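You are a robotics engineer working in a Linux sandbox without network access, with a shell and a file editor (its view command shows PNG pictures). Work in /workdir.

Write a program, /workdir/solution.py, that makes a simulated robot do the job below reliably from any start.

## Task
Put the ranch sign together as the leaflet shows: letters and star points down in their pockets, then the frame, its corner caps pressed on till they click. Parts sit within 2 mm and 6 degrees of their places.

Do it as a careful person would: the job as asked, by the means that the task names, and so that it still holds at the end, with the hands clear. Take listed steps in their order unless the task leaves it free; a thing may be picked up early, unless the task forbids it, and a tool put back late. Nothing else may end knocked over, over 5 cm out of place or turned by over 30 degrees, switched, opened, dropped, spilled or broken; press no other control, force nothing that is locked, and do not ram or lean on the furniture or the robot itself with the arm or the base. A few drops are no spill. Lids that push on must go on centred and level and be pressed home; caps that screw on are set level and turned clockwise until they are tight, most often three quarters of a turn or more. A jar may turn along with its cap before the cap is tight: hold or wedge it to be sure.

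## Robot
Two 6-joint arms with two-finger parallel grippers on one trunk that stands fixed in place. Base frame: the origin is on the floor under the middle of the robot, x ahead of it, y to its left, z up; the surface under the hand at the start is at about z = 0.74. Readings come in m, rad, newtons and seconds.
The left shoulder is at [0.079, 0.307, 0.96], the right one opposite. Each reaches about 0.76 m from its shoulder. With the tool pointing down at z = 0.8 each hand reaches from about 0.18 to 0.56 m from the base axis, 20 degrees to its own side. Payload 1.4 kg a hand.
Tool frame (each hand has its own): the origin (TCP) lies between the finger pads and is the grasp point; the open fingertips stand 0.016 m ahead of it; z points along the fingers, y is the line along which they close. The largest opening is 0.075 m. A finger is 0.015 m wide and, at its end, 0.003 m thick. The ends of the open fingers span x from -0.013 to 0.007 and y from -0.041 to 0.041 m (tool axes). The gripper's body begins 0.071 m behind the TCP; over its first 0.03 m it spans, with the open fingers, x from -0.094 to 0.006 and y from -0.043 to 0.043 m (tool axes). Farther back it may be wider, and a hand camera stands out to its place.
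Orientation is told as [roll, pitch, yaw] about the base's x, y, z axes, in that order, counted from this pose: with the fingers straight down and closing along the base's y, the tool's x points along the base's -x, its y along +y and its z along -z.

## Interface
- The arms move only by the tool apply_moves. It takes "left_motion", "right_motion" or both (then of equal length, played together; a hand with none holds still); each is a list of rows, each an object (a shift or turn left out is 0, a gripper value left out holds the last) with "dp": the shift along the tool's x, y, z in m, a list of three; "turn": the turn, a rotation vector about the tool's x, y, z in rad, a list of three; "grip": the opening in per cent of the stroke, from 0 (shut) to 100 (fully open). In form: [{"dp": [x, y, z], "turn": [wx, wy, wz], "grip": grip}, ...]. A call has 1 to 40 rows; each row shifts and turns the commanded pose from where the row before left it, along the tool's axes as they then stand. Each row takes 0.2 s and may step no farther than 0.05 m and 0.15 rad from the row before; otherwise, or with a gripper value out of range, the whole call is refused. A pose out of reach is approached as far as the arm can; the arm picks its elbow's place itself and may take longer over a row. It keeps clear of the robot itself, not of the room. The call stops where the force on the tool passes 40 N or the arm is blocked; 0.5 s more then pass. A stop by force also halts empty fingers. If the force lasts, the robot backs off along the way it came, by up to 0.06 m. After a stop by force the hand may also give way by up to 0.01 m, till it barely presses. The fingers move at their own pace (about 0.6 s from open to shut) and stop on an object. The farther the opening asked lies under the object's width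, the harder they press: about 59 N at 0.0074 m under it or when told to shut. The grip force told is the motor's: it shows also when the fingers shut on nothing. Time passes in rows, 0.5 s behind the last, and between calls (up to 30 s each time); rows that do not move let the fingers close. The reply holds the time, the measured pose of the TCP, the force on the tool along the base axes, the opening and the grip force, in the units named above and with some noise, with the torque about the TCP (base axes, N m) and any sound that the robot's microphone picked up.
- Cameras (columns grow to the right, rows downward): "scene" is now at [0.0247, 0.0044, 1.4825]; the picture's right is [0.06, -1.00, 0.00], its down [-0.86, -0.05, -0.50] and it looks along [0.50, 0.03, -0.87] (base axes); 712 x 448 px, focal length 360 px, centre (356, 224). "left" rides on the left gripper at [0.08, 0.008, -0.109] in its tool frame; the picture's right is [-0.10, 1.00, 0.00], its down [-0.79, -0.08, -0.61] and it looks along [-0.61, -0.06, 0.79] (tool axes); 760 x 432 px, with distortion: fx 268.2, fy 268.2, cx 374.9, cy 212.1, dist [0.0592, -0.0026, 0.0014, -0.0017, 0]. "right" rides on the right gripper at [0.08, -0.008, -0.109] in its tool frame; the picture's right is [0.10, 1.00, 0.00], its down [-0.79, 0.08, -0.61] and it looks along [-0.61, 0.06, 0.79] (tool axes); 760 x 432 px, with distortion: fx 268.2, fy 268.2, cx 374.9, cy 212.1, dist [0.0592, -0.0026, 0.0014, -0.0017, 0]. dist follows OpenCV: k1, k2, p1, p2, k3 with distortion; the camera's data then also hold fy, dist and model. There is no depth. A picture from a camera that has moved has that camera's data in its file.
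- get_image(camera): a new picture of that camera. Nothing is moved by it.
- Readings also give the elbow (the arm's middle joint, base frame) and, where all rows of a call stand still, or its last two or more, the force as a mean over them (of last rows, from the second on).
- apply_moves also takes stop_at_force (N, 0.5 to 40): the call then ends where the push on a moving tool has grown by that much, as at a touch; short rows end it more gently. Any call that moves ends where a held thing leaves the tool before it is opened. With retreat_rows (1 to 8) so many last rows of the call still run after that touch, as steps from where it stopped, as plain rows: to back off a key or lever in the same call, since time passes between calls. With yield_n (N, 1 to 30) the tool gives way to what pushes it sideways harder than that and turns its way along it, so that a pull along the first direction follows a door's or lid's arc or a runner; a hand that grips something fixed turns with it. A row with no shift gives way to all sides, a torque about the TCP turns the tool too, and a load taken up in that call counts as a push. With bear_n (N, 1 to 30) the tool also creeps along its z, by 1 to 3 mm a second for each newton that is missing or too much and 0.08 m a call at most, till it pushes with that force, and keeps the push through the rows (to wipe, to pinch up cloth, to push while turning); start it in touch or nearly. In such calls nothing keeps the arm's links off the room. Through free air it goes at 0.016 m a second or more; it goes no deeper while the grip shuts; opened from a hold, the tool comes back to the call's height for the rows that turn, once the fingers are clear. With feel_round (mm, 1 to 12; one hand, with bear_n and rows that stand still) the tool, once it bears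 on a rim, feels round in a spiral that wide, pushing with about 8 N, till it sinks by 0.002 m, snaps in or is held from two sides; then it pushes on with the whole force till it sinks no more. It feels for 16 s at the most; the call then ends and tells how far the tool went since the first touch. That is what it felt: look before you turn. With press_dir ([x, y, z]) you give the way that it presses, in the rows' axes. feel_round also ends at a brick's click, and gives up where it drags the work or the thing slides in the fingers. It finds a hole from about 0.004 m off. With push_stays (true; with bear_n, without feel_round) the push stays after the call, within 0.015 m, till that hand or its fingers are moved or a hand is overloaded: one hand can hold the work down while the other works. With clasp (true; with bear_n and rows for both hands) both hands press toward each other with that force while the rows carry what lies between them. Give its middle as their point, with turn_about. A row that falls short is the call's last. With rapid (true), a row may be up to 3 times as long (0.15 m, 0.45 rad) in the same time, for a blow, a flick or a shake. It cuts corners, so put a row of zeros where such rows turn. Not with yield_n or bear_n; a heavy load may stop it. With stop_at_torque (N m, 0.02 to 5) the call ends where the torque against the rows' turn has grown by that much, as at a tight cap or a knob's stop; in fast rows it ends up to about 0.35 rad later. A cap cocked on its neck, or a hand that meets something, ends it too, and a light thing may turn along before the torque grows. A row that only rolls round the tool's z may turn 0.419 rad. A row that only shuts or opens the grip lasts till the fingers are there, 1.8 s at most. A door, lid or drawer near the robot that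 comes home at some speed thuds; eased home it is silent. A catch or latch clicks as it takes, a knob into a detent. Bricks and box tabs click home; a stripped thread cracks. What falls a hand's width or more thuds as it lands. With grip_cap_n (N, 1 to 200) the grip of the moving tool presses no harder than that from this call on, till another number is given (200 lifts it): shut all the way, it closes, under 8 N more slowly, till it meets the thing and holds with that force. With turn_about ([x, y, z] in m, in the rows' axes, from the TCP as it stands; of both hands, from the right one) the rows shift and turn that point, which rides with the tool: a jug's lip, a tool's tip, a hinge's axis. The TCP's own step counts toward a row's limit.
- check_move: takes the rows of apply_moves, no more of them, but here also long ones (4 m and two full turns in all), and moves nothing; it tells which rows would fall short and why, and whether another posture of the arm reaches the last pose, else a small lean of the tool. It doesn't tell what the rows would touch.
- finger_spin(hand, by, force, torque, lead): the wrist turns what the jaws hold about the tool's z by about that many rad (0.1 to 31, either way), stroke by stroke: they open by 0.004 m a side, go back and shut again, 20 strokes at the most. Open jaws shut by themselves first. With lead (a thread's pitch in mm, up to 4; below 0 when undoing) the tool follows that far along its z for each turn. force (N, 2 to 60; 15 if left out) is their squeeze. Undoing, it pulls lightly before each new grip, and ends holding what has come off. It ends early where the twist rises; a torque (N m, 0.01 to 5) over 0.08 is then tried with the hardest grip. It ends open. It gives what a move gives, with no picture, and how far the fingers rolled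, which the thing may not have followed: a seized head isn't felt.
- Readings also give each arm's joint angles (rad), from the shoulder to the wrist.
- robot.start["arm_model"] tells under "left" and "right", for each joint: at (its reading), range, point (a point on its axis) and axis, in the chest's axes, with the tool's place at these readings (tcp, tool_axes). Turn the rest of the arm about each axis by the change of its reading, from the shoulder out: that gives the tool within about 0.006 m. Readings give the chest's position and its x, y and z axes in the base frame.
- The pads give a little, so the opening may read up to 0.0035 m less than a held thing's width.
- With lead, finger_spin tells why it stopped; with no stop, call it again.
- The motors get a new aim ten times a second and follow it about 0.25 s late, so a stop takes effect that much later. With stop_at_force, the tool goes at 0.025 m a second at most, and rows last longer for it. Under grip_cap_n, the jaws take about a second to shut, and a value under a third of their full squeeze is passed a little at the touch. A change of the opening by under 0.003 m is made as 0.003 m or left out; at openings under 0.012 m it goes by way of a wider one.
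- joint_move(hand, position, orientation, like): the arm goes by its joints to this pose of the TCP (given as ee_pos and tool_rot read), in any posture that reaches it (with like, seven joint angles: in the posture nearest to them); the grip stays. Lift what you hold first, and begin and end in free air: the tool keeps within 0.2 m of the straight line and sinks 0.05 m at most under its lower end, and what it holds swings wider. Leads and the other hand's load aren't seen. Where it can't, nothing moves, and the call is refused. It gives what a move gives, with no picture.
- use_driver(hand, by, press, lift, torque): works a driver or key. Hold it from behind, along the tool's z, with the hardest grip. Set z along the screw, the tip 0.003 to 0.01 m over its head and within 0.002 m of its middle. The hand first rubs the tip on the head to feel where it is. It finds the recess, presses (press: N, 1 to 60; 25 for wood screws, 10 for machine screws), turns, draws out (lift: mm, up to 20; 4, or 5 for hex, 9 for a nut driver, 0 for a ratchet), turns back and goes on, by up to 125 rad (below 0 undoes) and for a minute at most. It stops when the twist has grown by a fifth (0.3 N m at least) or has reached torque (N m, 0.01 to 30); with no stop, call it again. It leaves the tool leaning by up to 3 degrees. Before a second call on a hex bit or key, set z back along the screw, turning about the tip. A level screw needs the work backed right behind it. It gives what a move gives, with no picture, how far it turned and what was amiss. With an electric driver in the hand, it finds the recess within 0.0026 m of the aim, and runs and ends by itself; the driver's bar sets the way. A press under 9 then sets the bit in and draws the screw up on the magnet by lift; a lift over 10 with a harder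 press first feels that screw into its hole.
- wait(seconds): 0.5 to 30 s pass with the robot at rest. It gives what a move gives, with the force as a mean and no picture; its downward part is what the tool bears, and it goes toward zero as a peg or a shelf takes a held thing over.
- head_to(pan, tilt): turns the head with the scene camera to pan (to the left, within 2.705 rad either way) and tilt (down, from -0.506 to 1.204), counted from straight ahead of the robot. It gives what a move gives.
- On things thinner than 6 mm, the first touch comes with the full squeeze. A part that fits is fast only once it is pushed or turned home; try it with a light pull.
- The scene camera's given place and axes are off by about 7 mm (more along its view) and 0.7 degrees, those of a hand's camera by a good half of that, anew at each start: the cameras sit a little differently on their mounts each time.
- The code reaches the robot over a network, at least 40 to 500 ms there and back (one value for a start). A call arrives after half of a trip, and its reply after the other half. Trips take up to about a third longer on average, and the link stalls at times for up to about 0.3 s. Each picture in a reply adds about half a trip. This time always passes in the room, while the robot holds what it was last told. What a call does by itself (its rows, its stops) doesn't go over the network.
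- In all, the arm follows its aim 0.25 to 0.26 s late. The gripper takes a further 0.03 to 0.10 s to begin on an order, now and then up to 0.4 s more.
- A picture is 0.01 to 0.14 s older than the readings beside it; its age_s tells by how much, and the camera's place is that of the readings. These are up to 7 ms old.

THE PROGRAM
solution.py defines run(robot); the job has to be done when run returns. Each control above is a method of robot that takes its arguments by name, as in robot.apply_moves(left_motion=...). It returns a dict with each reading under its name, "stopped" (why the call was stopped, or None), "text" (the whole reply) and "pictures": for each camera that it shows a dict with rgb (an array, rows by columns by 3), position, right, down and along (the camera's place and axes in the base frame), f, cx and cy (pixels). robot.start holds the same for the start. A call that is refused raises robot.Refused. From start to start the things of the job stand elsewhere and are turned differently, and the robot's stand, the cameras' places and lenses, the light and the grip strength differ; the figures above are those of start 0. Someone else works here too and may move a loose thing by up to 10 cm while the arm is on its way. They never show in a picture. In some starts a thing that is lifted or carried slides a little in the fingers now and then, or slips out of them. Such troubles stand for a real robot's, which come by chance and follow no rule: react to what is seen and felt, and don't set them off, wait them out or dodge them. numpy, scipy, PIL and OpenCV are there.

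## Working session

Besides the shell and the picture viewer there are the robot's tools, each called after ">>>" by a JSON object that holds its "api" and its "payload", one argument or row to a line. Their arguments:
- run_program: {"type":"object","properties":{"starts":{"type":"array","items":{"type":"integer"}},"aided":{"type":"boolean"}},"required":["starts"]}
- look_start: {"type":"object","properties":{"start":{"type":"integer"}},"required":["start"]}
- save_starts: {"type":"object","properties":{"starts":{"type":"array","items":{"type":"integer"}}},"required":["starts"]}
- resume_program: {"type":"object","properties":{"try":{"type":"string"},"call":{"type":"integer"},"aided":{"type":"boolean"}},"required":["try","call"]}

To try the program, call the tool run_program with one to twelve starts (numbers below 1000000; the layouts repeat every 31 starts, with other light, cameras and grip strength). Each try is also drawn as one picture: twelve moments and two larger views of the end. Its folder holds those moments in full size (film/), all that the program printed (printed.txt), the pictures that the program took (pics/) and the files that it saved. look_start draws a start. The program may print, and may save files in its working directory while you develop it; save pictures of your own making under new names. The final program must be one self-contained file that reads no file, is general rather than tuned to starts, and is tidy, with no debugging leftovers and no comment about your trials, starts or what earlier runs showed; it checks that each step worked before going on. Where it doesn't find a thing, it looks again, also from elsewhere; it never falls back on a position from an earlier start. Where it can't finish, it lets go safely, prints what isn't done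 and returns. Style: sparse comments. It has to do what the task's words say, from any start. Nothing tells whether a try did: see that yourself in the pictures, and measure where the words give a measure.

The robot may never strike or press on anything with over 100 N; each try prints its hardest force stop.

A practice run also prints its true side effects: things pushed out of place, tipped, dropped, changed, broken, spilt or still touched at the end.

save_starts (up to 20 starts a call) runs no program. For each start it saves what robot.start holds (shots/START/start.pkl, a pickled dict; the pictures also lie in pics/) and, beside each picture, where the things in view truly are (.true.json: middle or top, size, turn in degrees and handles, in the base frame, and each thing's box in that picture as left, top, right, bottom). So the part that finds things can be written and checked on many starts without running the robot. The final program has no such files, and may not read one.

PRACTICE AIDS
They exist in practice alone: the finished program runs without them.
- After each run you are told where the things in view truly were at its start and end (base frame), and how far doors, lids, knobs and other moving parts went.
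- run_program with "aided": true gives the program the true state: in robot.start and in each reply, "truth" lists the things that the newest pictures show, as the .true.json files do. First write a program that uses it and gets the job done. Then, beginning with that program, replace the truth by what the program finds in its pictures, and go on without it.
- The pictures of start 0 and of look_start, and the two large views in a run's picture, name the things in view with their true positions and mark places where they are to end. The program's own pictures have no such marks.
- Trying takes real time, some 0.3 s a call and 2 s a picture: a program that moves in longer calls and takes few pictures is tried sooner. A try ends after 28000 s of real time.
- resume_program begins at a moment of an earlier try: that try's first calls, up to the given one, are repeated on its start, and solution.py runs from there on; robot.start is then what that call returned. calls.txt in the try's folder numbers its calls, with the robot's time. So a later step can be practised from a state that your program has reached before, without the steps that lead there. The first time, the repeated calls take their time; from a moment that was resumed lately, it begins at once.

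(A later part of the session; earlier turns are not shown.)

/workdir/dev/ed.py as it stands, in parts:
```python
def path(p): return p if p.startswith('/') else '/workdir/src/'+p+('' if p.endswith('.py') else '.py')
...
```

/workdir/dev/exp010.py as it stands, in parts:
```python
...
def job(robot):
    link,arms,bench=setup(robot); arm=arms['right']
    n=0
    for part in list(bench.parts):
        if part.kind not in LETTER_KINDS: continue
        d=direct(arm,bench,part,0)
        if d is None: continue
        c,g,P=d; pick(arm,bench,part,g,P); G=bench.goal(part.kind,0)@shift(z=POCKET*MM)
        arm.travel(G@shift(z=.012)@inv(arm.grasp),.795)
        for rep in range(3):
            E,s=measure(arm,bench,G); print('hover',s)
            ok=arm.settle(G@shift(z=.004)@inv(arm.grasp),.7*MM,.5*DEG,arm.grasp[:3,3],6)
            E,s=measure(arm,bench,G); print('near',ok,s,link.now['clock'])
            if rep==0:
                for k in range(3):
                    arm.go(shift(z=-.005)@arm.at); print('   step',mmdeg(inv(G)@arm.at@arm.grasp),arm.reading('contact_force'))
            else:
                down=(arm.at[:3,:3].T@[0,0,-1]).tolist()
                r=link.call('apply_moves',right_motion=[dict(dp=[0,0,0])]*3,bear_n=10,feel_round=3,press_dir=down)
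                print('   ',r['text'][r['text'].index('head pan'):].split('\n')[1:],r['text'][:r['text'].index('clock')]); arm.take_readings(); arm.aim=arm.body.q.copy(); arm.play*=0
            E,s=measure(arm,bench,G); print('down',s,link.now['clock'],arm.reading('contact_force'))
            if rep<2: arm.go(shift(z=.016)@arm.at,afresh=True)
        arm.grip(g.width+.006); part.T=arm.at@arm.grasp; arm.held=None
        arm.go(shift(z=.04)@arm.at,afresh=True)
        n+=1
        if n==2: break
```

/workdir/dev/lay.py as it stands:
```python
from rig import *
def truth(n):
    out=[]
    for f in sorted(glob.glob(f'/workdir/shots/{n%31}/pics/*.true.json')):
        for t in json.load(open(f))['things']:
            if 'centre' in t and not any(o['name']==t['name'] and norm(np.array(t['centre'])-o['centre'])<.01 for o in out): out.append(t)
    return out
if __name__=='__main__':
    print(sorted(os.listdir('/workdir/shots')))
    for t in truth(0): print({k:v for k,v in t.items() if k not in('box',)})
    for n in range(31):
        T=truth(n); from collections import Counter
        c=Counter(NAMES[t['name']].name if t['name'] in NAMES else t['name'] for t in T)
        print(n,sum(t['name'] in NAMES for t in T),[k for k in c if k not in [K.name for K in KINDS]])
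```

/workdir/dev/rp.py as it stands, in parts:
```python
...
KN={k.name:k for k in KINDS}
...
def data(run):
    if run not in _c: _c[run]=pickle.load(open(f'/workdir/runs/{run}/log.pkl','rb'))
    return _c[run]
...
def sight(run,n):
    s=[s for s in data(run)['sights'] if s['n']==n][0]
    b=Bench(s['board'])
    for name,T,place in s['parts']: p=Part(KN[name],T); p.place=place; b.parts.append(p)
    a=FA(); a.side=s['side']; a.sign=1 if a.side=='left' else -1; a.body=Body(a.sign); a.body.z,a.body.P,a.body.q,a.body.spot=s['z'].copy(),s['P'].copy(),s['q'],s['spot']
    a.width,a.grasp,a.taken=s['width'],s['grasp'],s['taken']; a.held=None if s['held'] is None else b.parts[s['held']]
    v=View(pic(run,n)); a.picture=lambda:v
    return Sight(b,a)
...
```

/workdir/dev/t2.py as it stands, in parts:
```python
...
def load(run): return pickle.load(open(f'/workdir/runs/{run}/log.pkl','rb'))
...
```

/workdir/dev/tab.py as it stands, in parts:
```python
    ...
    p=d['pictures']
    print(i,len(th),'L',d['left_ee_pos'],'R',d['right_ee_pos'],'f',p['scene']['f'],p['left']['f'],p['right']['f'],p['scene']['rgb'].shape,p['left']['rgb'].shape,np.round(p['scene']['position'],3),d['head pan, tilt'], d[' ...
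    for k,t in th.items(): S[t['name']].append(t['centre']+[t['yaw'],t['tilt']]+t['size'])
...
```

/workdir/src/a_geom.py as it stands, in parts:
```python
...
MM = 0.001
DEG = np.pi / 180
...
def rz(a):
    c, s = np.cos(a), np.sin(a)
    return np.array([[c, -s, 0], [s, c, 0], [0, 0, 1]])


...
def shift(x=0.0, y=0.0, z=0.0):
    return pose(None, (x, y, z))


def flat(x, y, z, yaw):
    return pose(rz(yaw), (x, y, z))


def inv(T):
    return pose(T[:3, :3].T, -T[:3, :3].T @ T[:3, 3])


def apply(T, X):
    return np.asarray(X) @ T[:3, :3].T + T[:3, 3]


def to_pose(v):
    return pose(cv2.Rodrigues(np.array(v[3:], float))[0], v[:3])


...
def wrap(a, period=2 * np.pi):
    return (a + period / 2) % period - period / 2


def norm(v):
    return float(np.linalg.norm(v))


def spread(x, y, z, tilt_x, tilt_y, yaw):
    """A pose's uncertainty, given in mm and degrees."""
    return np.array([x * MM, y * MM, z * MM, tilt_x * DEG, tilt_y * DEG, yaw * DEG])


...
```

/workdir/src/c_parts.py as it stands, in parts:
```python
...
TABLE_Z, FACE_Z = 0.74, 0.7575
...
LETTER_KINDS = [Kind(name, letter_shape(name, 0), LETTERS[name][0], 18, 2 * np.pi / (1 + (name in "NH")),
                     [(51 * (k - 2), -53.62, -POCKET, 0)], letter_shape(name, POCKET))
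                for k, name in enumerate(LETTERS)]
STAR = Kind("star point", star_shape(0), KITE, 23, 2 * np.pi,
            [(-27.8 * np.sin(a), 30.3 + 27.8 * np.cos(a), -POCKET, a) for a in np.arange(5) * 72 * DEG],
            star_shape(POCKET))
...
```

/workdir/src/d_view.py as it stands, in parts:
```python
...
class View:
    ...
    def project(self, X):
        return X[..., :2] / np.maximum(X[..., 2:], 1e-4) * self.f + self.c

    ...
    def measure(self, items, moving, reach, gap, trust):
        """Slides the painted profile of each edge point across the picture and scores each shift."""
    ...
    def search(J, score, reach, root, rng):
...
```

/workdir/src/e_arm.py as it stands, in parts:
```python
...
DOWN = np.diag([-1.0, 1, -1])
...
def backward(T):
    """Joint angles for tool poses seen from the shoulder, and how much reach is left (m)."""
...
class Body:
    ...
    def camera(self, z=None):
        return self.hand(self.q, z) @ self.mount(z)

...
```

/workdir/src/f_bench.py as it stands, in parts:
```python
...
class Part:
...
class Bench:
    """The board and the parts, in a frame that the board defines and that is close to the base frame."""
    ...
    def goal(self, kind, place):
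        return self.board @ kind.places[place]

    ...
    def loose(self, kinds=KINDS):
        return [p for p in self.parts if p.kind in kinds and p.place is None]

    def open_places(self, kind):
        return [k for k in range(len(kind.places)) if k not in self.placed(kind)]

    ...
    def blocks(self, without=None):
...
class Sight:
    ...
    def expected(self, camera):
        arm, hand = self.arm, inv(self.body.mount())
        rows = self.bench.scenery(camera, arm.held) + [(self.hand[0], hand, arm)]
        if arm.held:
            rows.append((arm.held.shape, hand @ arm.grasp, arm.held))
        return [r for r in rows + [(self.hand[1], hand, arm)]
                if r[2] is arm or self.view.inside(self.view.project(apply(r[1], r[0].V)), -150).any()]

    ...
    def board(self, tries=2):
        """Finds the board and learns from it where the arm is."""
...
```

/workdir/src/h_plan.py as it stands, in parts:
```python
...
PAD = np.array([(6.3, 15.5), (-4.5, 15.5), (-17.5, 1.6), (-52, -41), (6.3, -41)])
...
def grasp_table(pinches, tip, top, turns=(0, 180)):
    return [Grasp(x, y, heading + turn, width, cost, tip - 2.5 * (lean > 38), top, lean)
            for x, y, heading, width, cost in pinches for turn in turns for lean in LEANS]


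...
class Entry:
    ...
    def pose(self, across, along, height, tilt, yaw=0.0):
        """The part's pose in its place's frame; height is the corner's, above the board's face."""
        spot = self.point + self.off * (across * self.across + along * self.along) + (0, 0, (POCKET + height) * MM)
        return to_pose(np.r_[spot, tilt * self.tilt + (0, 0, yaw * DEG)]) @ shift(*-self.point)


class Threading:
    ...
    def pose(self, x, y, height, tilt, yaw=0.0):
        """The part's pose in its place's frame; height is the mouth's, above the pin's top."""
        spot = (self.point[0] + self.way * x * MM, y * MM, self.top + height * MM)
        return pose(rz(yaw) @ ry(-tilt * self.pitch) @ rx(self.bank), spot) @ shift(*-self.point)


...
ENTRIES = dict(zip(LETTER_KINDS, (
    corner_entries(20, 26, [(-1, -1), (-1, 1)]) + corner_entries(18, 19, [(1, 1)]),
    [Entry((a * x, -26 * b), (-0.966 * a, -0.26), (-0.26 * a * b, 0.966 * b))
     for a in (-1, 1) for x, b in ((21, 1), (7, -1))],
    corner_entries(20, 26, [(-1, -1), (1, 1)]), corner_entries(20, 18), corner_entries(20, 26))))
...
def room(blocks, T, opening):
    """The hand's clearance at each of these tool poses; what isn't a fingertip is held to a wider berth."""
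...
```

View /workdir/view/a.png

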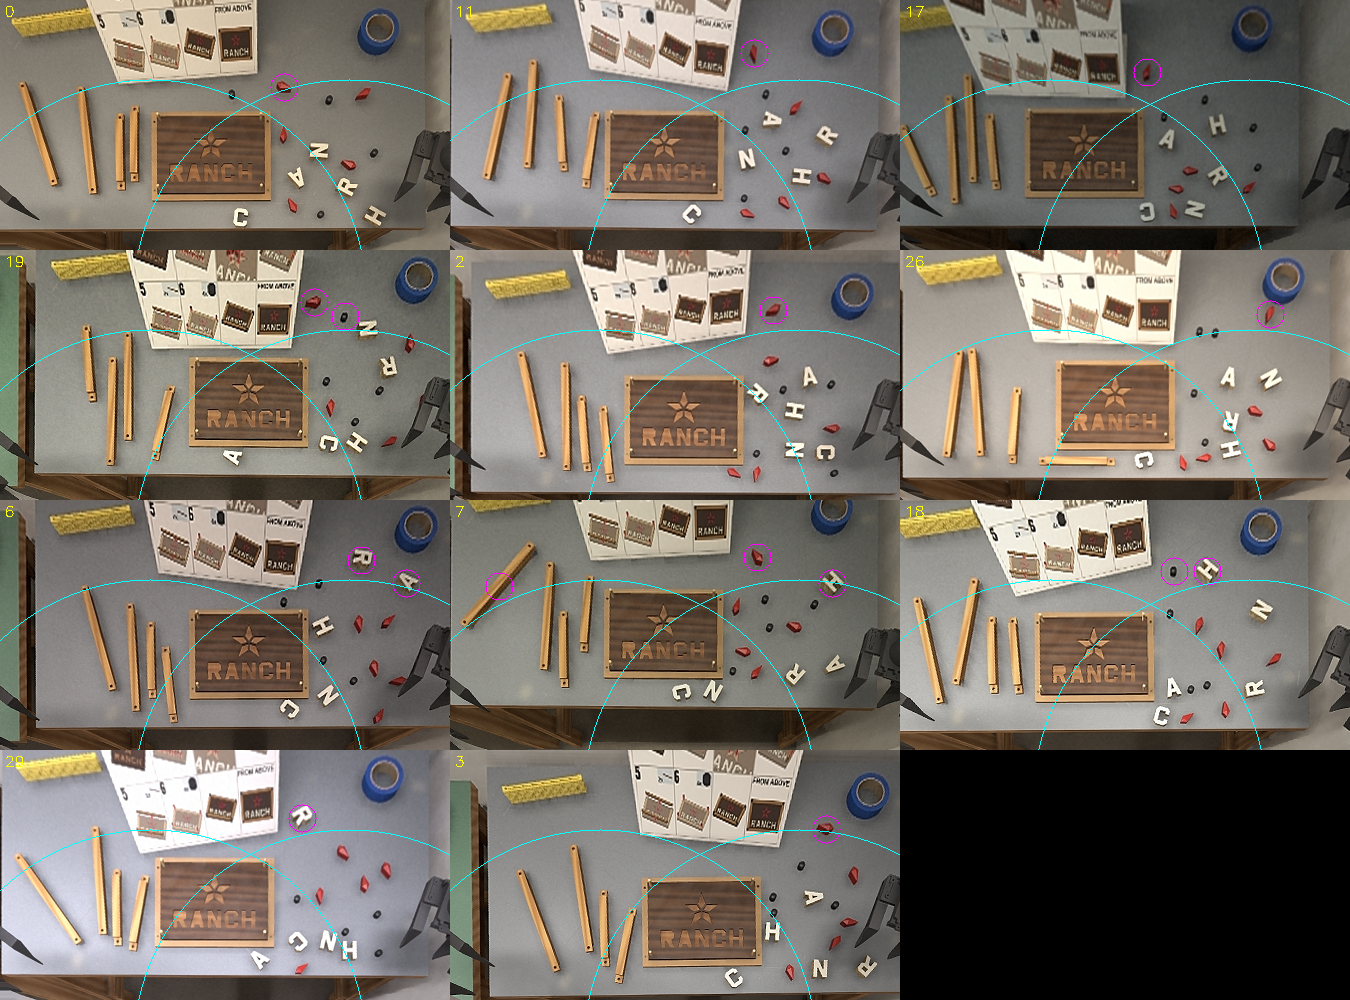

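```bash
cd /workdir/dev; grep -B2 "STOP.*left the tool" ../runs/01[2-5]*/out.txt | cut -c9-260; python - <<'E'
from lay import *
L=pickle.load(open('layouts.pkl','rb'))
for n,l in L.items():
    o=[]
    for p in l['parts']:
        r,s=min((norm(np.array(p[1:3])-(.06,s*.3)),s) for s in(-1,1))
        if r>.64: o.append('%s %.3f/%d'%(p[0][:5],r,wrap(p[3]-np.arctan2(p[2]-s*.3,p[1]-.06))/DEG))
    print(n,l['board'],len(l['parts']),o)
E
```

```text
013_start0/out.txt-
013_start0/out.txt-TROUBLE the part doesn't go in
013_start0/out.txt:STOP stopped in row 8 (left hand): the held thing left the tool; the commanded pose is now the measured one

013_start4/out.txt-
013_start4/out.txt-TROUBLE the part doesn't go in
013_start4/out.txt:STOP stopped in row 14 (right hand): the held thing left the tool; the commanded pose is now the measured one

014_start0/out.txt-
014_start0/out.txt-TROUBLE the part doesn't go in
014_start0/out.txt:STOP stopped in row 9 (left hand): the held thing left the tool; the commanded pose is now the measured one

014_start0/out.txt-
014_start0/out.txt-TROUBLE the part doesn't go in
014_start0/out.txt:STOP stopped in row 10 (right hand): the held thing left the tool; the commanded pose is now the measured one

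014_start19/out.txt-
014_start19/out.txt-TROUBLE the part doesn't go in
014_start19/out.txt:STOP stopped in row 9 (right hand): the held thing left the tool; the commanded pose is now the measured one

014_start4/out.txt-
014_start4/out.txt-TROUBLE the part doesn't go in
014_start4/out.txt:STOP stopped in row 15 (right hand): the held thing left the tool; the commanded pose is now the measured one

015_start44/out.txt-TROUBLE the fingers didn't close on the part
015_start44/out.txt-look [0.389 0.056] 18 3 True []
015_start44/out.txt:443 star point right lean 28 to 1 #203 b0.71/1011 d0.8 p0.70/169 [-2.5 0.6 0.5] #205 p0.50/132 [-0. 0.1 -0.1] miss [-0.9 -0.3 -0.2] STOP stopped in row 1 (right hand): the held thing left the tool; the commanded pose is now the meas
0 [0.485 0.1  ] 17 ['star  0.654/145', 'cap 0.666/-179']
1 [0.435 0.05 ] 18 []
2 [0.435 0.05 ] 18 ['star  0.707/16']
3 [0.435 0.   ] 18 ['star  0.652/-7']
4 [0.385 0.05 ] 17 []
5 [0.485 0.15 ] 16 ['long  0.667/-31']
6 [0.485 0.   ] 17 ['R 0.705/174', 'A 0.659/-24', 'cap 0.642/-74']
7 [0.535 0.1  ] 18 ['star  0.715/-58', 'long  0.683/-65']
8 [0.435 0.   ] 18 []
9 [0.435 0.1  ] 18 ['star  0.645/-59']
10 [0.435 0.1  ] 18 []
11 [0.485 0.1  ] 18 ['star  0.741/90']
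12 [0.385 0.05 ] 16 []
13 [0.385 0.05 ] 16 []
14 [0.435 0.05 ] 16 []
15 [0.435 0.   ] 17 ['cap 0.829/17']
16 [0.435 0.1  ] 18 []
17 [0.485 0.2  ] 18 ['star  0.725/-90']
18 [0.485 0.15 ] 17 ['H 0.686/129', 'cap 0.715/-17']
19 [0.485 0.   ] 16 ['N 0.644/-168', 'star  0.732/-1', 'cap 0.684/173']
20 [0.485 0.15 ] 17 ['star  0.660/-61']
21 [0.385 0.2  ] 18 []
22 [0.385 0.15 ] 17 ['cap 0.759/15']
23 [0.385 0.05 ] 18 []
24 [0.385 0.   ] 17 []
25 [0.435 0.15 ] 18 []
26 [0.485 0.1  ] 18 ['star  0.695/75', 'cap 0.650/136', 'cap 0.663/-12']
27 [0.385 0.1  ] 17 []
28 [0.435 0.   ] 17 []
29 [0.485 0.1  ] 18 ['R 0.693/-160']
30 [0.435 0.1  ] 17 []
```

```bash
cd /workdir/dev; grep -o "h[01]\.[0-9]*|[01]\.[0-9]* \[[^]]*\]" ../runs/01[2-5]*/out.txt | python -c "
import sys,re
for l in sys.stdin:
    a,b=map(float,re.search(r'h([\d.]+)\|([\d.]+)',l).groups())
    if b>a+.1: print(l.strip()[8:])
"; grep -h "isn't where\|isn't between\|doesn't show\|didn't close" ../runs/01[2-5]*/out.txt | sort | uniq -c
```

```text
014_start0/out.txt:h0.53|0.66 [-1.1 0.1 5.4 0.2 -2.5 -0.4]
014_start19/out.txt:h0.44|0.72 [-1.4 0. 0.8 1.3 -0.6 0.1]
014_start19/out.txt:h0.61|0.75 [-2.4 0.2 2.7 -0.3 2.5 -0.7]
014_start4/out.txt:h0.45|0.63 [-10.7 0.4 12.4 -0.4 17.2 -0.7]
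015_start31/out.txt:h0.42|0.55 [-1.6 -0.2 3.8 -0.3 0.3 -2.7]
015_start35/out.txt:h0.44|0.74 [-1.5 -0.1 -1.9 0.1 6.7 -0. ]
015_start43/out.txt:h0.48|0.66 [ 2. 0. 1. 0.2 -15.4 0.9]
015_start43/out.txt:h0.50|0.61 [ 5. -0.3 -3.4 -1.3 -6. -0.4]
015_start43/out.txt:h0.33|0.44 [ 3. 0.1 -6. 0.3 -2.5 -0.4]
015_start43/out.txt:h0.47|0.66 [ 5.4 0. -7. 0.3 -1.7 0.3]
015_start43/out.txt:h0.16|0.27 [ 3.3 -0.2 -7.7 0.4 3.8 -0.2]
015_start43/out.txt:h0.21|0.44 [ 2.7 -0.1 -6.5 0. -2.7 0.1]
015_start43/out.txt:h0.32|0.43 [ 2.1 -0.5 -6.2 -0.2 3.6 0.2]
015_start43/out.txt:h0.48|0.67 [ 6.5 0.1 -7.6 0.6 -4. -0. ]
015_start43/out.txt:h0.32|0.52 [ 3.7 -0.1 -8.4 -0.7 -6.1 -0.2]
015_start44/out.txt:h0.44|0.77 [ 9.9 0.1 -2.8 1.2 -19.2 1.6]
015_start44/out.txt:h0.60|0.73 [-1.2 0.1 -1.8 -0.4 3.9 0.1]
015_start44/out.txt:h0.41|0.62 [ 2.2 -0.1 -3.7 0.5 -0.5 -0.7]
     23 TROUBLE the fingers didn't close on the part
      3 TROUBLE the part doesn't show between the fingers
     12 TROUBLE the part isn't between the fingers
     94 TROUBLE the part isn't where it was
```

```bash
cd /workdir/dev; cat m1.py | head -40; grep -h "LEFT" ../runs/01[3-5]*/out.txt | sed 's/.*LEFT//' | sort | uniq -c
```

```text
from rp import *
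import re
def seated_sights(pat,word):
    out=[]
    for f in sorted(glob.glob('/workdir/runs/%s/out.txt'%pat)):
        for l in open(f):
            m=re.match(r'\d+ (\w+)',l)
            if m: k=m.group(1)
            m=re.match(r'#(\d+) .*LEFT',l)
            if m and k==word and not re.search('tilt [1-9]',l): out.append((f.split('/')[-2],int(m.group(1))))
    return out
def prep(word,kind):
    D=[]
    for run,n in seated_sights('015*',word):
        S=sight(run,n); S.body.P[21:27, 21:27] += np.diag(spread(1, 1, 1, 0.3, 0.3, 0.3) ** 2); S.board(); b=S.bench
        part=min(b.loose([kind]),key=lambda p:min(norm((p.T-b.goal(kind,k))[:3,3]) for k in b.open_places(kind))); part.place=-1
        rows=S.expected(S.body.camera()); k=[i for i,r in enumerate(rows) if r[2] is part][0]
        D.append((S.view,[r[:2] for r in rows],k))
    return D
def solve(D,make,p0,names,prior):
    p=np.array(p0,float)
    for it in range(4):
        H=np.diag(1/np.array(prior)**2.); g=H@(np.array(p0)-p); sh=make(p).done(); Vs=[(make(p+d).V-sh.V)/.1 for d in .1*np.eye(len(p))]; tot=[]
        for v,items,k in D:
            items=list(items); T=items[k][1]; items[k]=(sh,T)
            X,n,score,st=v.measure(items,[k],2,1.5,1); off,q,c=v.peaks(score,st,np.zeros(len(X)),1.2)
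            P=apply(inv(T),X); A,B=sh.V[sh.edges[:,0]],sh.V[sh.edges[:,1]]; d=B-A
            s=(((P[:,None]-A)*d).sum(-1)/(d*d).sum(-1)).clip(0,1); e=np.linalg.norm(A+s[...,None]*d-P[:,None],axis=-1).argmin(1); s=s[np.arange(len(e)),e][:,None]
            Js=v.slopes(X,n,T); J=np.array([(Js[:,:3]*((1-s)*dV[sh.edges[e,0]]+s*dV[sh.edges[e,1]])).sum(1) for dV in Vs]).T
            w=q**2/(.16+(4/np.maximum(c,1))**2)/(1+(off/.9)**2)**2/2
            N=Js*spread(.25,.25,.15,.1,.1,.2); W=np.diag(w); W=W-W@N@np.linalg.inv(N.T@W@N+np.eye(6))@N.T@W
            H=H+J.T@W@J; g=g+J.T@W@off; tot.append(((q>.45)&(abs(off)<.6)).mean())
        p=p+np.linalg.solve(H,g); print(round(np.mean(tot),3),dict(zip(names,p.round(2).tolist())))
    print('sd',np.sqrt(np.diag(np.linalg.inv(H))).round(2))
def star(p):
    tail,sx,sy,tx,ty,h,ay,az=p; K=np.array([(0,tail),(sx,sy),(tx,ty),(-tx,ty),(-sx,sy)]); s=Shape()
    low, high, apex = s.ring(K, POCKET), s.ring(K, h), s.ring([(0, ay)], az)[0]
    s.band(low, high, (120, 30, 25), 0)
    for k in range(5): s.face([[high[k - 1], high[k], apex]], (190, 55, 45), 1)
    return s
      1  False 
      1  False TRUTH z0.764 tilt 0
     16  False TRUTH z0.766 tilt 0
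      2  False TRUTH z0.770 tilt 4
      1  False TRUTH z0.770 tilt 5
     10  True 
     30  True TRUTH z0.762 tilt 0
     23  True TRUTH z0.764 tilt 0
     20  True TRUTH z0.766 tilt 0
     12  True TRUTH z0.783 tilt 0
```

```bash
cd /workdir/dev; cat > c2.py <<'E'
from rp import *
import re
def cases(pat):
    for f in sorted(glob.glob('/workdir/runs/%s/out.txt'%pat)):
        for l in open(f):
            m=re.match(r'\d+ (\w+(?: point| rail)?) ',l)
            if m: k=m.group(1)
            m=re.match(r'#(\d+) .*LEFT',l)
            if m: yield f.split('/')[-2],int(m.group(1)),KN[k],bool(re.search('tilt [1-9]',l))
def stat(S,cam,part,T):
    part.T=T; frame=inv(cam)@T
    fit=S.fit([part],frame,spread(2,2,2,2,2,2*bool(part.kind.period)+.01),(8,3,2),2.,cam)
    part.T=cam@fit.T; rows=S.expected(cam); k=[i for i,r in enumerate(rows) if r[2] is part]
    m=S.view.measure([r[:2] for r in rows],k,2,2.,1)
    if m is None: return 0,9,9
    X,n,_,_=m; d=np.abs(((S.view.project(X)-S.view.project(apply(frame@inv(fit.T),X)))*n).sum(1))*X[:,2]/S.view.f*1e3
    return fit.share,np.percentile(d,90),np.sqrt((d**2).mean())
if __name__=='__main__':
  R={}
  for run,n,kind,bad in cases('01[45]*'):
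    S=sight(run,n); S.body.P[21:27,21:27]+=np.diag(spread(1,1,1,.3,.3,.3)**2); b=S.bench
    if not S.board(): print(run,n,'noboard'); continue
    part=min(b.loose([kind]),key=lambda p:min(norm((p.T-b.goal(kind,k))[:3,3]) for k in b.open_places(kind))); G=part.T
    cam=S.body.camera(); f=S.fit([True]+[p for p in b.parts if p.place is not None],inv(cam)@b.board,spread(1,1,1,.3,.3,.3),(3,2),3.)
    cam2=b.board@inv(f.T); part.place=-1
    a=stat(S,cam,part,G); c=stat(S,cam2,part,G); o=[]
    if kind in LETTER_KINDS+[STAR]:
        for ang in (0,90,180,270):
            u=rz(ang*DEG)[:,0]; ext=kind.outline@u[:2]; t=.0044/np.ptp(ext); P=shift(*u*ext.min())@to_pose(np.r_[0,0,0,np.cross(u,(0,0,1))*t])@shift(*-u*ext.min())
            o.append(stat(S,cam2,part,G@inv(P))[1])
    R.setdefault(kind.name[:4] if kind not in LETTER_KINDS else 'let',[]).append((bad,*a,*c,min(o or [0]),np.median(o or [0])))
  for k,v in R.items():
    v=np.array(v); print(k,len(v)); g=v[v[:,0]==0]
    for q in (0,50,90,100): print('  ',q,np.percentile(g,q,axis=0)[1:].round(2))
    for r in v[v[:,0]==1]: print('  BAD',r[1:].round(2))
E
time python c2.py
```

```text
shor 18
   0 [0.85 0.44 0.32 0.85 0.46 0.32 0.   0.  ]
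   50 [0.91 0.98 0.63 0.91 0.95 0.6  0.   0.  ]
   90 [0.94 1.65 0.83 0.94 1.54 0.75 0.   0.  ]
   100 [0.95 1.87 0.96 0.96 1.75 0.91 0.   0.  ]
long 18
   0 [0.44 0.11 0.07 0.44 0.1  0.06 0.   0.  ]
   50 [0.83 0.43 0.27 0.83 0.45 0.29 0.   0.  ]
   90 [0.95 1.08 0.83 0.95 1.03 0.8  0.   0.  ]
   100 [0.96 2.79 1.75 0.95 2.78 1.75 0.   0.  ]
  BAD [0.95 0.86 1.65 0.96 0.82 1.67 0.   0.  ]
  BAD [0.8  0.57 0.4  0.8  0.58 0.41 0.   0.  ]
  BAD [0.95 0.66 1.25 0.95 0.76 1.26 0.   0.  ]
let 30
   0 [0.57 0.14 0.08 0.56 0.14 0.08 0.62 1.52]
   50 [0.8  0.47 0.29 0.79 0.42 0.26 1.1  1.82]
   90 [0.83 0.74 0.55 0.83 0.75 0.55 1.44 1.98]
   100 [0.97 1.09 0.65 0.97 1.09 0.71 1.52 2.08]
star 24
   0 [0.41 0.17 0.09 0.31 0.16 0.09 0.55 2.2 ]
   50 [0.73 0.43 0.26 0.73 0.42 0.26 0.98 2.65]
   90 [0.88 0.7  0.4  0.88 0.66 0.41 1.42 3.23]
   100 [0.95 1.08 0.46 0.95 1.11 0.46 1.98 3.38]
cap 22
   0 [0.71 0.13 0.08 0.71 0.15 0.09 0.   0.  ]
   50 [0.87 0.65 0.46 0.87 0.63 0.46 0.   0.  ]
   90 [1.   0.98 0.62 1.   0.98 0.61 0.   0.  ]
   100 [1.   1.15 0.85 1.   1.13 0.83 0.   0.  ]
real	0m49.479s
user	0m48.822s
sys	0m0.372s
```

```bash
cd /workdir/dev; cat > c3.py <<'E'
from c2 import *
def stat(S,cam,part,T):
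    part.T=T; frame=inv(cam)@T; K=part.kind; ext=np.abs(K.outline).max(0)
    fit=S.fit([part],frame,np.r_[.0004,.0004,.003,min(.003/ext[1],.07),min(.003/ext[0],.07),.0004/K.radius*bool(K.period)+1e-4],(8,3,2),2.,cam)
    D=inv(frame)@fit.T; z=apply(D,np.insert(K.outline,2,0,1))[:,2]*1e3
    return fit.share,z.max(),z.min()
if __name__=='__main__':
  R={}
  for run,n,kind,bad in cases('01[45]*'):
    S=sight(run,n); S.body.P[21:27,21:27]+=np.diag(spread(1,1,1,.3,.3,.3)**2); b=S.bench
    if not S.board(): print(run,n,'noboard'); continue
    part=min(b.loose([kind]),key=lambda p:min(norm((p.T-b.goal(kind,k))[:3,3]) for k in b.open_places(kind))); G=part.T
    cam=S.body.camera(); part.place=-1
    a=stat(S,cam,part,G); o=[]
    if kind in LETTER_KINDS+[STAR]:
        for ang in (0,90,180,270):
            u=rz(ang*DEG)[:,0]; ext=kind.outline@u[:2]; t=.0044/np.ptp(ext); P=shift(*u*ext.min())@to_pose(np.r_[0,0,0,np.cross(u,(0,0,1))*t])@shift(*-u*ext.min())
            o.append(stat(S,cam,part,G@inv(P))[1])
    R.setdefault(kind.name[:4] if kind not in LETTER_KINDS else 'let',[]).append((bad,*a,min(o or [0]),np.median(o or [0])))
  for k,v in R.items():
    v=np.array(v); print(k,len(v)); g=v[v[:,0]==0]
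    for q in (0,10,50,90,100): print('  ',q,np.percentile(g,q,axis=0)[1:].round(2))
    for r in v[v[:,0]==1]: print('  BAD',r[1:].round(2))
E
time python c3.py; python rp.py "[('015_start31',[270]),('015_start43',[264]),('015_start35',[253,288])]" "n=2,scale=.85"
```

```text
shor 18
   0 [ 0.86 -2.41 -3.59  0.    0.  ]
   10 [ 0.87 -1.65 -3.36  0.    0.  ]
   50 [ 0.91 -0.5  -1.32  0.    0.  ]
   90 [ 0.94  0.75 -0.85  0.    0.  ]
   100 [ 0.95  0.89 -0.55  0.    0.  ]
long 18
   0 [ 0.76 -1.6  -3.17  0.    0.  ]
   10 [ 0.78 -0.6  -2.15  0.    0.  ]
   50 [ 0.84  0.5  -0.98  0.    0.  ]
   90 [0.94 2.42 0.23 0.   0.  ]
   100 [ 0.95 14.92  0.25  0.    0.  ]
  BAD [0.95 8.36 1.08 0.   0.  ]
  BAD [ 0.8   4.09 -0.26  0.    0.  ]
  BAD [ 0.95  7.52 -0.24  0.    0.  ]
let 30
   0 [ 0.57 -0.92 -2.02  2.24  3.29]
   10 [ 0.71 -0.61 -1.2   3.11  3.51]
   50 [ 0.8  -0.19 -0.71  3.73  4.08]
   90 [ 0.84  0.29 -0.04  4.33  4.59]
   100 [0.97 1.11 0.5  5.01 5.29]
star 24
   0 [ 0.48 -0.28 -0.64  2.12  3.53]
   10 [ 0.61  0.19 -0.42  3.48  4.07]
   50 [0.73 0.62 0.2  4.41 4.62]
   90 [0.87 1.21 0.62 4.96 5.18]
   100 [0.94 1.72 0.81 5.17 5.24]
cap 22
   0 [ 0.68 -1.04 -1.5   0.    0.  ]
   10 [ 0.74 -0.53 -0.65  0.    0.  ]
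   50 [0.87 1.08 0.59 0.   0.  ]
   90 [0.98 1.68 1.12 0.   0.  ]
   100 [1.   2.11 1.84 0.   0.  ]
real	0m39.797s
user	0m38.887s
sys	0m0.327s
```

View /workdir/view/a.png

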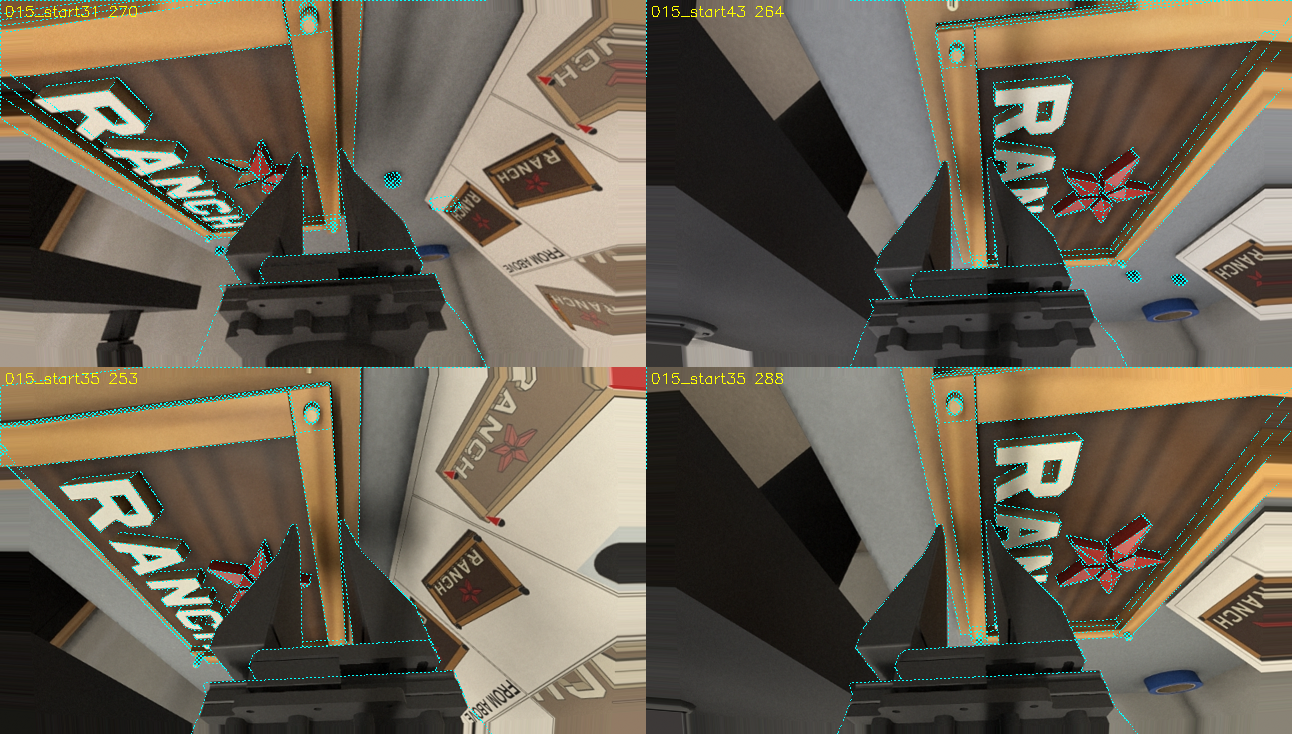

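```bash
cd /workdir/dev; cat > p2.py <<'E'
from lay import *
b=Bench(flat(.435,0,FACE_Z,-np.pi/2))
for k in range(1,5):
    p=Part(STAR,b.goal(STAR,k)); p.place=k; b.parts.append(p)
bl=b.blocks(); G=b.goal(STAR,0)
for pin in [(-1.7,-2.8),(-1.35,-3.95),(-1.0,-5.1)]:
  print(pin)
  for g in grasp_table([(*pin,90+17.7,20.8,0)],9,17):
    c=apply(inv(g.T),np.array([(-10.85,-8.1,z) for z in(17.5,13.5,10)])*MM)*1e3; back=np.interp(-c[:,2],-PAD[1:4,1],PAD[1:4,0])
    print('  ',round(g.lean/DEG),[(room(bl,(G@S@g.T)[None],g.width+sp)*1e3).round(1)[0] for S,sp in zip(ENTRIES[STAR][0].stations,(0,.003))],(room(bl,(G@g.T)[None],g.width)*1e3).round(1),'front',(6.3-c[:,0]).round(1),'back',(c[:,0]-back).round(1),'tip',(15.5-c[:,2]).round(1))
E
python p2.py | sed 's/np.float64//g'; grep -B1 "h0.42|0.55\|h0.41|0.62\|h0.53|0.66 \[-1.1" ../runs/01[45]*/out.txt | cut -c9-230
```

```text
(-1.7, -2.8)
   -30 [(3.6), (0.1)] [1.5] front [ 7.6  9.6 11.3] back [10.7  5.4  0.8] tip [7.9 4.5 1.4]
   -15 [(4.6), (1.0)] [2.2] front [5.  6.  6.9] back [12.6  7.9  3.9] tip [ 7.2  3.4 -0. ]
   0 [(4.0), (0.6)] [2.] front [5.2 5.2 5.2] back [13.6  9.8  6.5] tip [8.5 4.5 1. ]
   10 [(4.2), (0.7)] [2.2] front [4.9 4.2 3.6] back [13.2 10.2  7.5] tip [7.8 3.8 0.4]
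   20 [(4.2), (0.8)] [1.8] front [4.9 3.6 2.4] back [12.6 10.5  8.6] tip [7.2 3.5 0.2]
   28 [(4.4), (0.9)] [1.2] front [4.6 2.7 1.1] back [12.9 11.5 10.2] tip [7.2 3.6 0.6]
   35 [(4.7), (0.4)] [1.2] front [4.3 2.  0. ] back [13.3 12.6 11.9] tip [7.3 4.1 1.2]
   41 [(3.3), (-0.3)] [0.2] front [6.1 3.5 1.2] back [13.3 13.1 13. ] tip [9.3 6.2 3.6]
   46 [(-9.0), (-0.7)] [-0.4] front [6.2 3.3 0.8] back [13.4 13.7 13.9] tip [9.4 6.6 4.2]
   -30 [(0.2), (-2.7)] [-2.2] front [11.5 13.5 15.2] back [ 8.9  3.6 -1. ] tip [10.2  6.7  3.7]
   -15 [(2.7), (-0.7)] [-0.7] front [ 9.4 10.4 11.3] back [9.3 4.7 0.6] tip [8.4 4.6 1.2]
   0 [(3.1), (-0.3)] [1.1] front [9.7 9.7 9.7] back [9.  5.3 2. ] tip [8.5 4.5 1. ]
   10 [(4.9), (0.9)] [1.5] front [9.4 8.7 8.1] back [8.  5.  2.7] tip [ 7.   3.  -0.4]
   20 [(4.5), (1.2)] [2.6] front [9.2 7.8 6.6] back [6.9 4.8 4.2] tip [ 5.7  1.9 -1.3]
   28 [(5.2), (1.1)] [2.6] front [8.6 6.7 5.1] back [6.9 5.5 5.7] tip [ 5.   1.5 -1.6]
   35 [(5.4), (1.8)] [2.5] front [8.  5.8 3.7] back [7.2 6.4 7.1] tip [ 4.7  1.5 -1.4]
   41 [(5.2), (1.2)] [2.6] front [9.5 6.9 4.6] back [7.1 6.9 6.8] tip [6.3 3.3 0.6]
   46 [(5.2), (1.2)] [2.7] front [9.3 6.5 4. ] back [7.2 7.5 7.7] tip [6.2 3.4 0.9]
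(-1.35, -3.95)
   -30 [(3.4), (-0.3)] [1.1] front [ 8.6 10.6 12.3] back [10.2  5.   0.4] tip [8.5 5.1 2. ]
   -15 [(4.3), (0.7)] [1.8] front [6.2 7.2 8.1] back [11.7  7.1  3. ] tip [7.6 3.7 0.3]
   0 [(3.7), (0.2)] [1.6] front [6.4 6.4 6.4] back [12.4  8.6  5.3] tip [8.5 4.5 1. ]
   10 [(3.8), (0.3)] [1.8] front [6.1 5.4 4.8] back [11.8  8.8  6.2] tip [7.6 3.6 0.2]
   20 [(3.9), (0.4)] [1.8] front [6.1 4.7 3.5] back [11.1  9.   7.3] tip [ 6.8  3.1 -0.2]
   28 [(4.1), (0.5)] [1.2] front [5.7 3.8 2.1] back [11.3  9.9  8.7] tip [ 6.6  3.1 -0. ]
   35 [(4.3), (0.4)] [0.8] front [5.3 3.  1. ] back [11.7 10.9 10.3] tip [6.7 3.4 0.5]
   41 [(2.9), (-0.7)] [0.2] front [7.  4.4 2.1] back [11.7 11.5 11.3] tip [8.5 5.4 2.8]
   46 [(-9.2), (-0.7)] [-0.7] front [7.  4.2 1.6] back [11.8 12.  12.3] tip [8.6 5.8 3.3]
   -30 [(-0.0), (-1.8)] [-1.8] front [10.4 12.4 14.2] back [ 9.3  4.1 -0.5] tip [9.6 6.1 3.1]
   -15 [(2.4), (-0.7)] [-0.7] front [ 8.2  9.2 10.2] back [10.2  5.5  1.5] tip [8.1 4.2 0.9]
   0 [(2.8), (-0.7)] [0.7] front [8.5 8.5 8.5] back [10.2  6.5  3.2] tip [8.5 4.5 1. ]
   10 [(4.5), (0.8)] [1.5] front [8.2 7.5 6.9] back [9.3 6.3 3.9] tip [ 7.2  3.2 -0.2]
   20 [(4.2), (0.8)] [2.2] front [8.1 6.7 5.5] back [8.4 6.3 5.3] tip [ 6.1  2.4 -0.9]
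   28 [(4.8), (0.7)] [2.1] front [7.6 5.7 4. ] back [8.5 7.1 6.8] tip [ 5.6  2.1 -1. ]
   35 [(5.1), (1.4)] [2.1] front [7.1 4.8 2.8] back [8.8 8.1 8. ] tip [ 5.4  2.2 -0.7]
   41 [(4.9), (0.8)] [2.2] front [8.6 6.  3.7] back [8.8 8.6 8.4] tip [7.1 4.1 1.4]
   46 [(4.8), (1.1)] [2.3] front [8.5 5.6 3.1] back [8.9 9.1 9.4] tip [7.  4.2 1.8]
(-1.0, -5.1)
   -30 [(3.1), (-0.7)] [0.7] front [ 9.6 11.6 13.4] back [ 9.7  4.5 -0.1] tip [9.1 5.7 2.6]
   -15 [(3.9), (0.3)] [1.4] front [7.3 8.3 9.3] back [10.8  6.2  2.1] tip [7.9 4.  0.6]
   0 [(3.3), (-0.2)] [1.2] front [7.6 7.6 7.6] back [11.2  7.4  4.1] tip [8.5 4.5 1. ]
   10 [(3.4), (-0.1)] [1.4] front [7.3 6.6 6. ] back [10.4  7.4  4.8] tip [ 7.3  3.4 -0. ]
   20 [(3.5), (-0.0)] [1.4] front [7.2 5.8 4.6] back [9.6 7.5 6.2] tip [ 6.4  2.7 -0.6]
   28 [(3.7), (0.1)] [1.2] front [6.7 4.9 3.2] back [9.7 8.3 7.6] tip [ 6.   2.5 -0.6]
   35 [(3.9), (0.3)] [0.4] front [6.3 4.  2. ] back [10.1  9.3  8.8] tip [ 6.   2.7 -0.2]
   41 [(2.5), (-1.1)] [0.2] front [7.9 5.3 3. ] back [10.   9.9  9.7] tip [7.7 4.7 2. ]
   46 [(-9.4), (-1.0)] [-0.7] front [7.9 5.  2.5] back [10.1 10.4 10.6] tip [7.7 4.9 2.5]
   -30 [(-0.2), (-2.4)] [-2.7] front [ 9.4 11.4 13.1] back [9.8 4.6 0. ] tip [9.  5.5 2.5]
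   -15 [(2.2), (-1.1)] [-0.7] front [7.  8.1 9. ] back [11.   6.4  2.3] tip [7.8 3.9 0.6]
   0 [(2.4), (-1.1)] [0.3] front [7.3 7.3 7.3] back [11.4  7.7  4.4] tip [8.5 4.5 1. ]
   10 [(4.1), (0.4)] [1.4] front [7.  6.3 5.7] back [10.7  7.7  5.1] tip [7.4 3.5 0. ]
   20 [(3.8), (0.4)] [1.8] front [6.9 5.6 4.4] back [10.   7.8  6.4] tip [ 6.5  2.8 -0.5]
   28 [(4.4), (0.7)] [1.7] front [6.5 4.6 3. ] back [10.1  8.7  7.8] tip [ 6.2  2.6 -0.4]
   35 [(4.7), (1.0)] [1.9] front [6.1 3.8 1.8] back [10.5  9.7  9. ] tip [ 6.1  2.8 -0. ]
   41 [(4.5), (0.4)] [1.8] front [7.7 5.1 2.8] back [10.4 10.2 10.1] tip [7.9 4.8 2.2]
   46 [(4.4), (0.9)] [1.9] front [7.7 4.8 2.3] back [10.5 10.8 11. ] tip [7.9 5.1 2.7]
014_start0/out.txt-  try 0 #269 b0.57/871 d2.9 h0.71 [-0.4 -0.1 3.2 0.1 0.7 -0.1] (5.9 8.8 9.2) (8.2 8.6 10.8) (4.7 8.8 10.3) (7.0 8.1 11.8) FAIL
014_start0/out.txt:  try 0 #276 b0.55/855 d1.9 h0.53|0.66 [-1.1 0.1 5.4 0.2 -2.5 -0.4] (5.7 3.3 8.4) (6.0 3.3 9.3) (3.4 4.0 9.0) (5.8 3.4 10.5) FAIL

015_start31/out.txt-373 star point right lean 41 to None #185 b0.00/0 p0.79/206 [ 0.5 4.8 -4.8] #187 p0.68/167 [ 0.2 -0.1 0.2] miss [1.3 1.1 2.4] -> [ 3.5 -2.1 3.3] w-2.2
015_start31/out.txt:#192 b0.79/790 d1.2 h0.42|0.55 [-1.6 -0.2 3.8 -0.3 0.3 -2.7] down [-0.6 -0.6 0.8 -0.1 0.2 0. ]

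015_start44/out.txt-1162 cap right lean 28 to None #484 b0.79/197 d1.5 p0.92/44 [ 1.1 1. -0. ] #486 p0.96/55 [ 0. -0.3 0. ] miss [ 1.1 0.5 -0.5] w-1.4
015_start44/out.txt:#489 b0.39/656 d0.0 h0.41|0.62 [ 2.2 -0.1 -3.7 0.5 -0.5 -0.7] down [ 0.2 0.8 2.3 0. -0.1 0.4]
```

```bash
cd /workdir/dev; head -8 ../runs/015_start43/out.txt | cut -c1-260; python - <<'E'
from rp import *
L=data('015_start43')['log']
for i in range(12,21):
    l=L[i]; r=l['reply']
    if 'right_ee_pos' in r:
        a=l['args'].get('right_motion',[]); print(i+1,l['name'],len(a),np.round(r['right_ee_pos'],3),np.round(r['right_joint angles'],2),np.round(r['right_contact_force'],1),r['clock'],r['text'][:160].replace('\n',' '))
E
```

```text
look [0.402 0.055] 18 4 True [('cap', 0.54)]
4 R right lean 28 to 0 #6 b0.73/744 d18.9 #8 b0.83/1073 d4.3 #10 b0.76/778 d5.4 #12 b0.85/977 d2.4 calibrated right 4
#14 b0.90/642 d1.9 p0.73/321 [ 0.7 -0.1 -2.1] #16 p0.71/314 [ 0. -0. -0.1] miss [ 0.5 2.5 40.6] -> [ 0. 3.8 35.5] w-38.0

TROUBLE the fingers didn't close on the part
(resync [-41.8 -0.9 -39.1 -1.6 -0.6 -0.8] )
look [0.402 0.055] 18 5 True [('cap', 0.53)]
31 R right lean 20 to 0 #25 b0.88/696 d0.7 p0.79/326 [ 0.8 -0.7 -2.2] #27 p0.63/304 [ 0.1 0. -0. ] miss [-0.1 -0. 0.9] w-0.9
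13 apply_moves 12 [ 0.315 -0.271  0.814] [ 0.12 -0.1   0.    2.71 -0.01  1.6   0.06] [-1.3 -0.1  0.7] 20.2 clock: 20.2 left_ee_pos: [0.2824, 0.4914, 1.0832] left_tool_rot: [0.0, -0.708, 0.721] left_contact_force: [0.2, -0.3, 0.9] left_wrist_torque: [0.01, 0.01, 0.03]
15 apply_moves 6 [ 0.315 -0.272  0.809] [ 0.12 -0.08  0.    2.72 -0.04  1.6   0.06] [-1.   0.4  1.8] 21.2 clock: 21.2 left_ee_pos: [0.2824, 0.4914, 1.0831] left_tool_rot: [0.0, -0.708, 0.721] left_contact_force: [1.0, 0.5, 0.8] left_wrist_torque: [-0.01, 0.03, 0.06]
17 apply_moves 6 [ 0.315 -0.271  0.81 ] [ 0.12 -0.08  0.    2.72 -0.04  1.6   0.06] [-0.8 -0.8  1.4] 22.8 clock: 22.8 left_ee_pos: [0.2823, 0.4914, 1.0831] left_tool_rot: [0.0, -0.708, 0.721] left_contact_force: [0.5, 0.3, 0.8] left_wrist_torque: [-0.01, 0.04, 0.0] 
18 apply_moves 8 [ 0.316 -0.272  0.804] [ 0.12 -0.05  0.    2.72 -0.08  1.6   0.06] [ 0.1 -0.2  1.8] 24.9 clock: 24.9 left_ee_pos: [0.2823, 0.4914, 1.083] left_tool_rot: [0.0, -0.708, 0.721] left_contact_force: [1.2, -0.4, 0.4] left_wrist_torque: [-0.02, 0.01, 0.02]
19 apply_moves 1 [ 0.316 -0.272  0.804] [ 0.12 -0.05  0.    2.72 -0.08  1.6   0.06] [-0.1  0.9  0.4] 25.9 clock: 25.9 left_ee_pos: [0.2823, 0.4914, 1.083] left_tool_rot: [0.0, -0.708, 0.721] left_contact_force: [0.9, 0.9, 1.6] left_mean force: [0.75, 0.18, 0.97] lef
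20 apply_moves 1 [ 0.315 -0.272  0.803] [ 0.12 -0.05  0.    2.73 -0.08  1.6   0.06] [-0.7 -0.4  0.7] 27.1 clock: 27.1 left_ee_pos: [0.2823, 0.4914, 1.083] left_tool_rot: [0.0, -0.708, 0.721] left_contact_force: [0.3, 0.6, 1.0] left_mean force: [0.91, 0.16, 1.07] lef
21 apply_moves 14 [ 0.317 -0.406  1.146] [-0.44 -0.33  0.    1.55  1.16  1.44 -0.17] [ 0.5  0.8 -1.4] 30.4 clock: 30.4 left_ee_pos: [0.2822, 0.4914, 1.0829] left_tool_rot: [0.0, -0.708, 0.721] left_contact_force: [1.4, 0.7, 1.5] left_wrist_torque: [-0.01, 0.0, 0.02] 
```

```bash
cd /workdir/dev; python - <<'E'
from rp import *
st=pickle.load(open('/workdir/shots/0/start.pkl','rb'))
for j in st['arm_model']['right']['joints'] if 'joints' in st['arm_model']['right'] else st['arm_model']['right']: print(j)
Q=[]
for run in sorted(os.path.basename(r) for r in glob.glob('/workdir/runs/01[2-5]*')):
    for l in data(run)['log']:
        r=l['reply']
        for s in('left','right'):
            if s+'_motion' in l['args']:
                R=Rotation.from_euler('xyz',r[s+'_tool_rot']).as_matrix()@DOWN
                q=backward(pose(R,np.array(r[s+'_ee_pos'])-(.06,.3 if s=='left' else -.3,.96)))[0]; Q.append(np.r_[q,r[s+'_joint angles']])
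Q=np.array(Q); print(Q.min(0),Q.max(0)); k=np.argsort(-Q[:,2])[:40:3]; print(Q[k].round(2))
E
```

```text
at
range
point
axis
slides
tcp
tool_axesTraceback (most recent call last):
  File "<stdin>", line 6, in <module>
TypeError: list indices must be integers or slices, not str
```

```bash
cd /workdir/dev; python - <<'E'
from rp import *
st=pickle.load(open('/workdir/shots/0/start.pkl','rb'))
print(st['arm_model']['right']['range'])
Q=[]
for run in sorted(os.path.basename(r) for r in glob.glob('/workdir/runs/01[345]*')):
    for l in data(run)['log']:
        r=l['reply']
        for s in('left','right'):
            if s+'_motion' in l['args']:
                R=Rotation.from_euler('xyz',r[s+'_tool_rot']).as_matrix()@DOWN
                q=backward(pose(R,np.array(r[s+'_ee_pos'])-(.06,.3 if s=='left' else -.3,.96)))[0]; Q.append(np.r_[q,r[s+'_joint angles']])
Q=np.array(Q); print(Q.min(0),Q.max(0)); k=np.argsort(-Q[:,2])[:40:3]; print(Q[k].round(2))
E
```

```text
[[-2.58309, 3.01942], [-1.53589, 2.05949], [0.0, 0.0], [0.03491, 3.05433], [-1.53589, 1.53589], [0.03491, 3.10669], [-2.05949, 2.05949]]
[-1.1324 -0.4702  0.2402 -0.1958 -0.7162 -2.0038 -0.846  -0.469   0.      0.305  -0.195   0.785  -2.004 ] [1.2831 1.3944 2.7778 1.5584 0.7859 1.9571 1.283  1.405  0.     2.779  1.559  2.189  1.957 ]
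[[-0.03  0.07  2.78  0.23  0.39 -1.4  -0.03  0.07  0.    2.78  0.23  1.18 -1.4 ]
 [ 0.12 -0.05  2.73 -0.08 -0.03  0.06  0.12 -0.05  0.    2.72 -0.08  1.6   0.06]
 [ 0.12 -0.08  2.72 -0.04 -0.03  0.06  0.12 -0.08  0.    2.72 -0.04  1.6   0.06]
 [ 0.06  0.11  2.72  0.07  0.38 -0.9   0.06  0.11  0.    2.72  0.06  1.19 -0.91]
 [-0.02 -0.16  2.71  0.52  0.39 -1.39 -0.02 -0.16  0.    2.71  0.52  1.18 -1.39]
 [ 0.11  0.12  2.67  0.15  0.28 -0.88  0.11  0.12  0.    2.67  0.15  1.29 -0.88]
 [ 0.06 -0.09  2.66  0.27  0.43 -0.9   0.06 -0.09  0.    2.66  0.27  1.14 -0.9 ]
 [ 0.6   0.15  2.65  0.23  0.2  -0.94  0.6   0.15  0.    2.65  0.23  1.38 -0.94]
 [ 0.12  0.19  2.64 -0.08 -0.03  0.09  0.12  0.19  0.    2.64 -0.08  1.6   0.09]
 [ 0.09  0.19  2.63  0.06  0.28 -0.72  0.09  0.18  0.    2.63  0.06  1.29 -0.71]
 [ 0.46  0.17  2.62  0.1   0.32 -0.99  0.46  0.17  0.    2.62  0.1   1.25 -0.99]
 [-0.06  0.08  2.61 -0.19  0.08 -0.05  0.06  0.08  0.    2.61 -0.19  1.65  0.05]
 [ 0.05  0.24  2.6   0.16  0.6  -1.26  0.05  0.24  0.    2.6   0.16  0.97 -1.26]
 [ 0.13  0.18  2.6   0.13  0.6  -1.17  0.13  0.18  0.    2.59  0.13  0.98 -1.17]]
```

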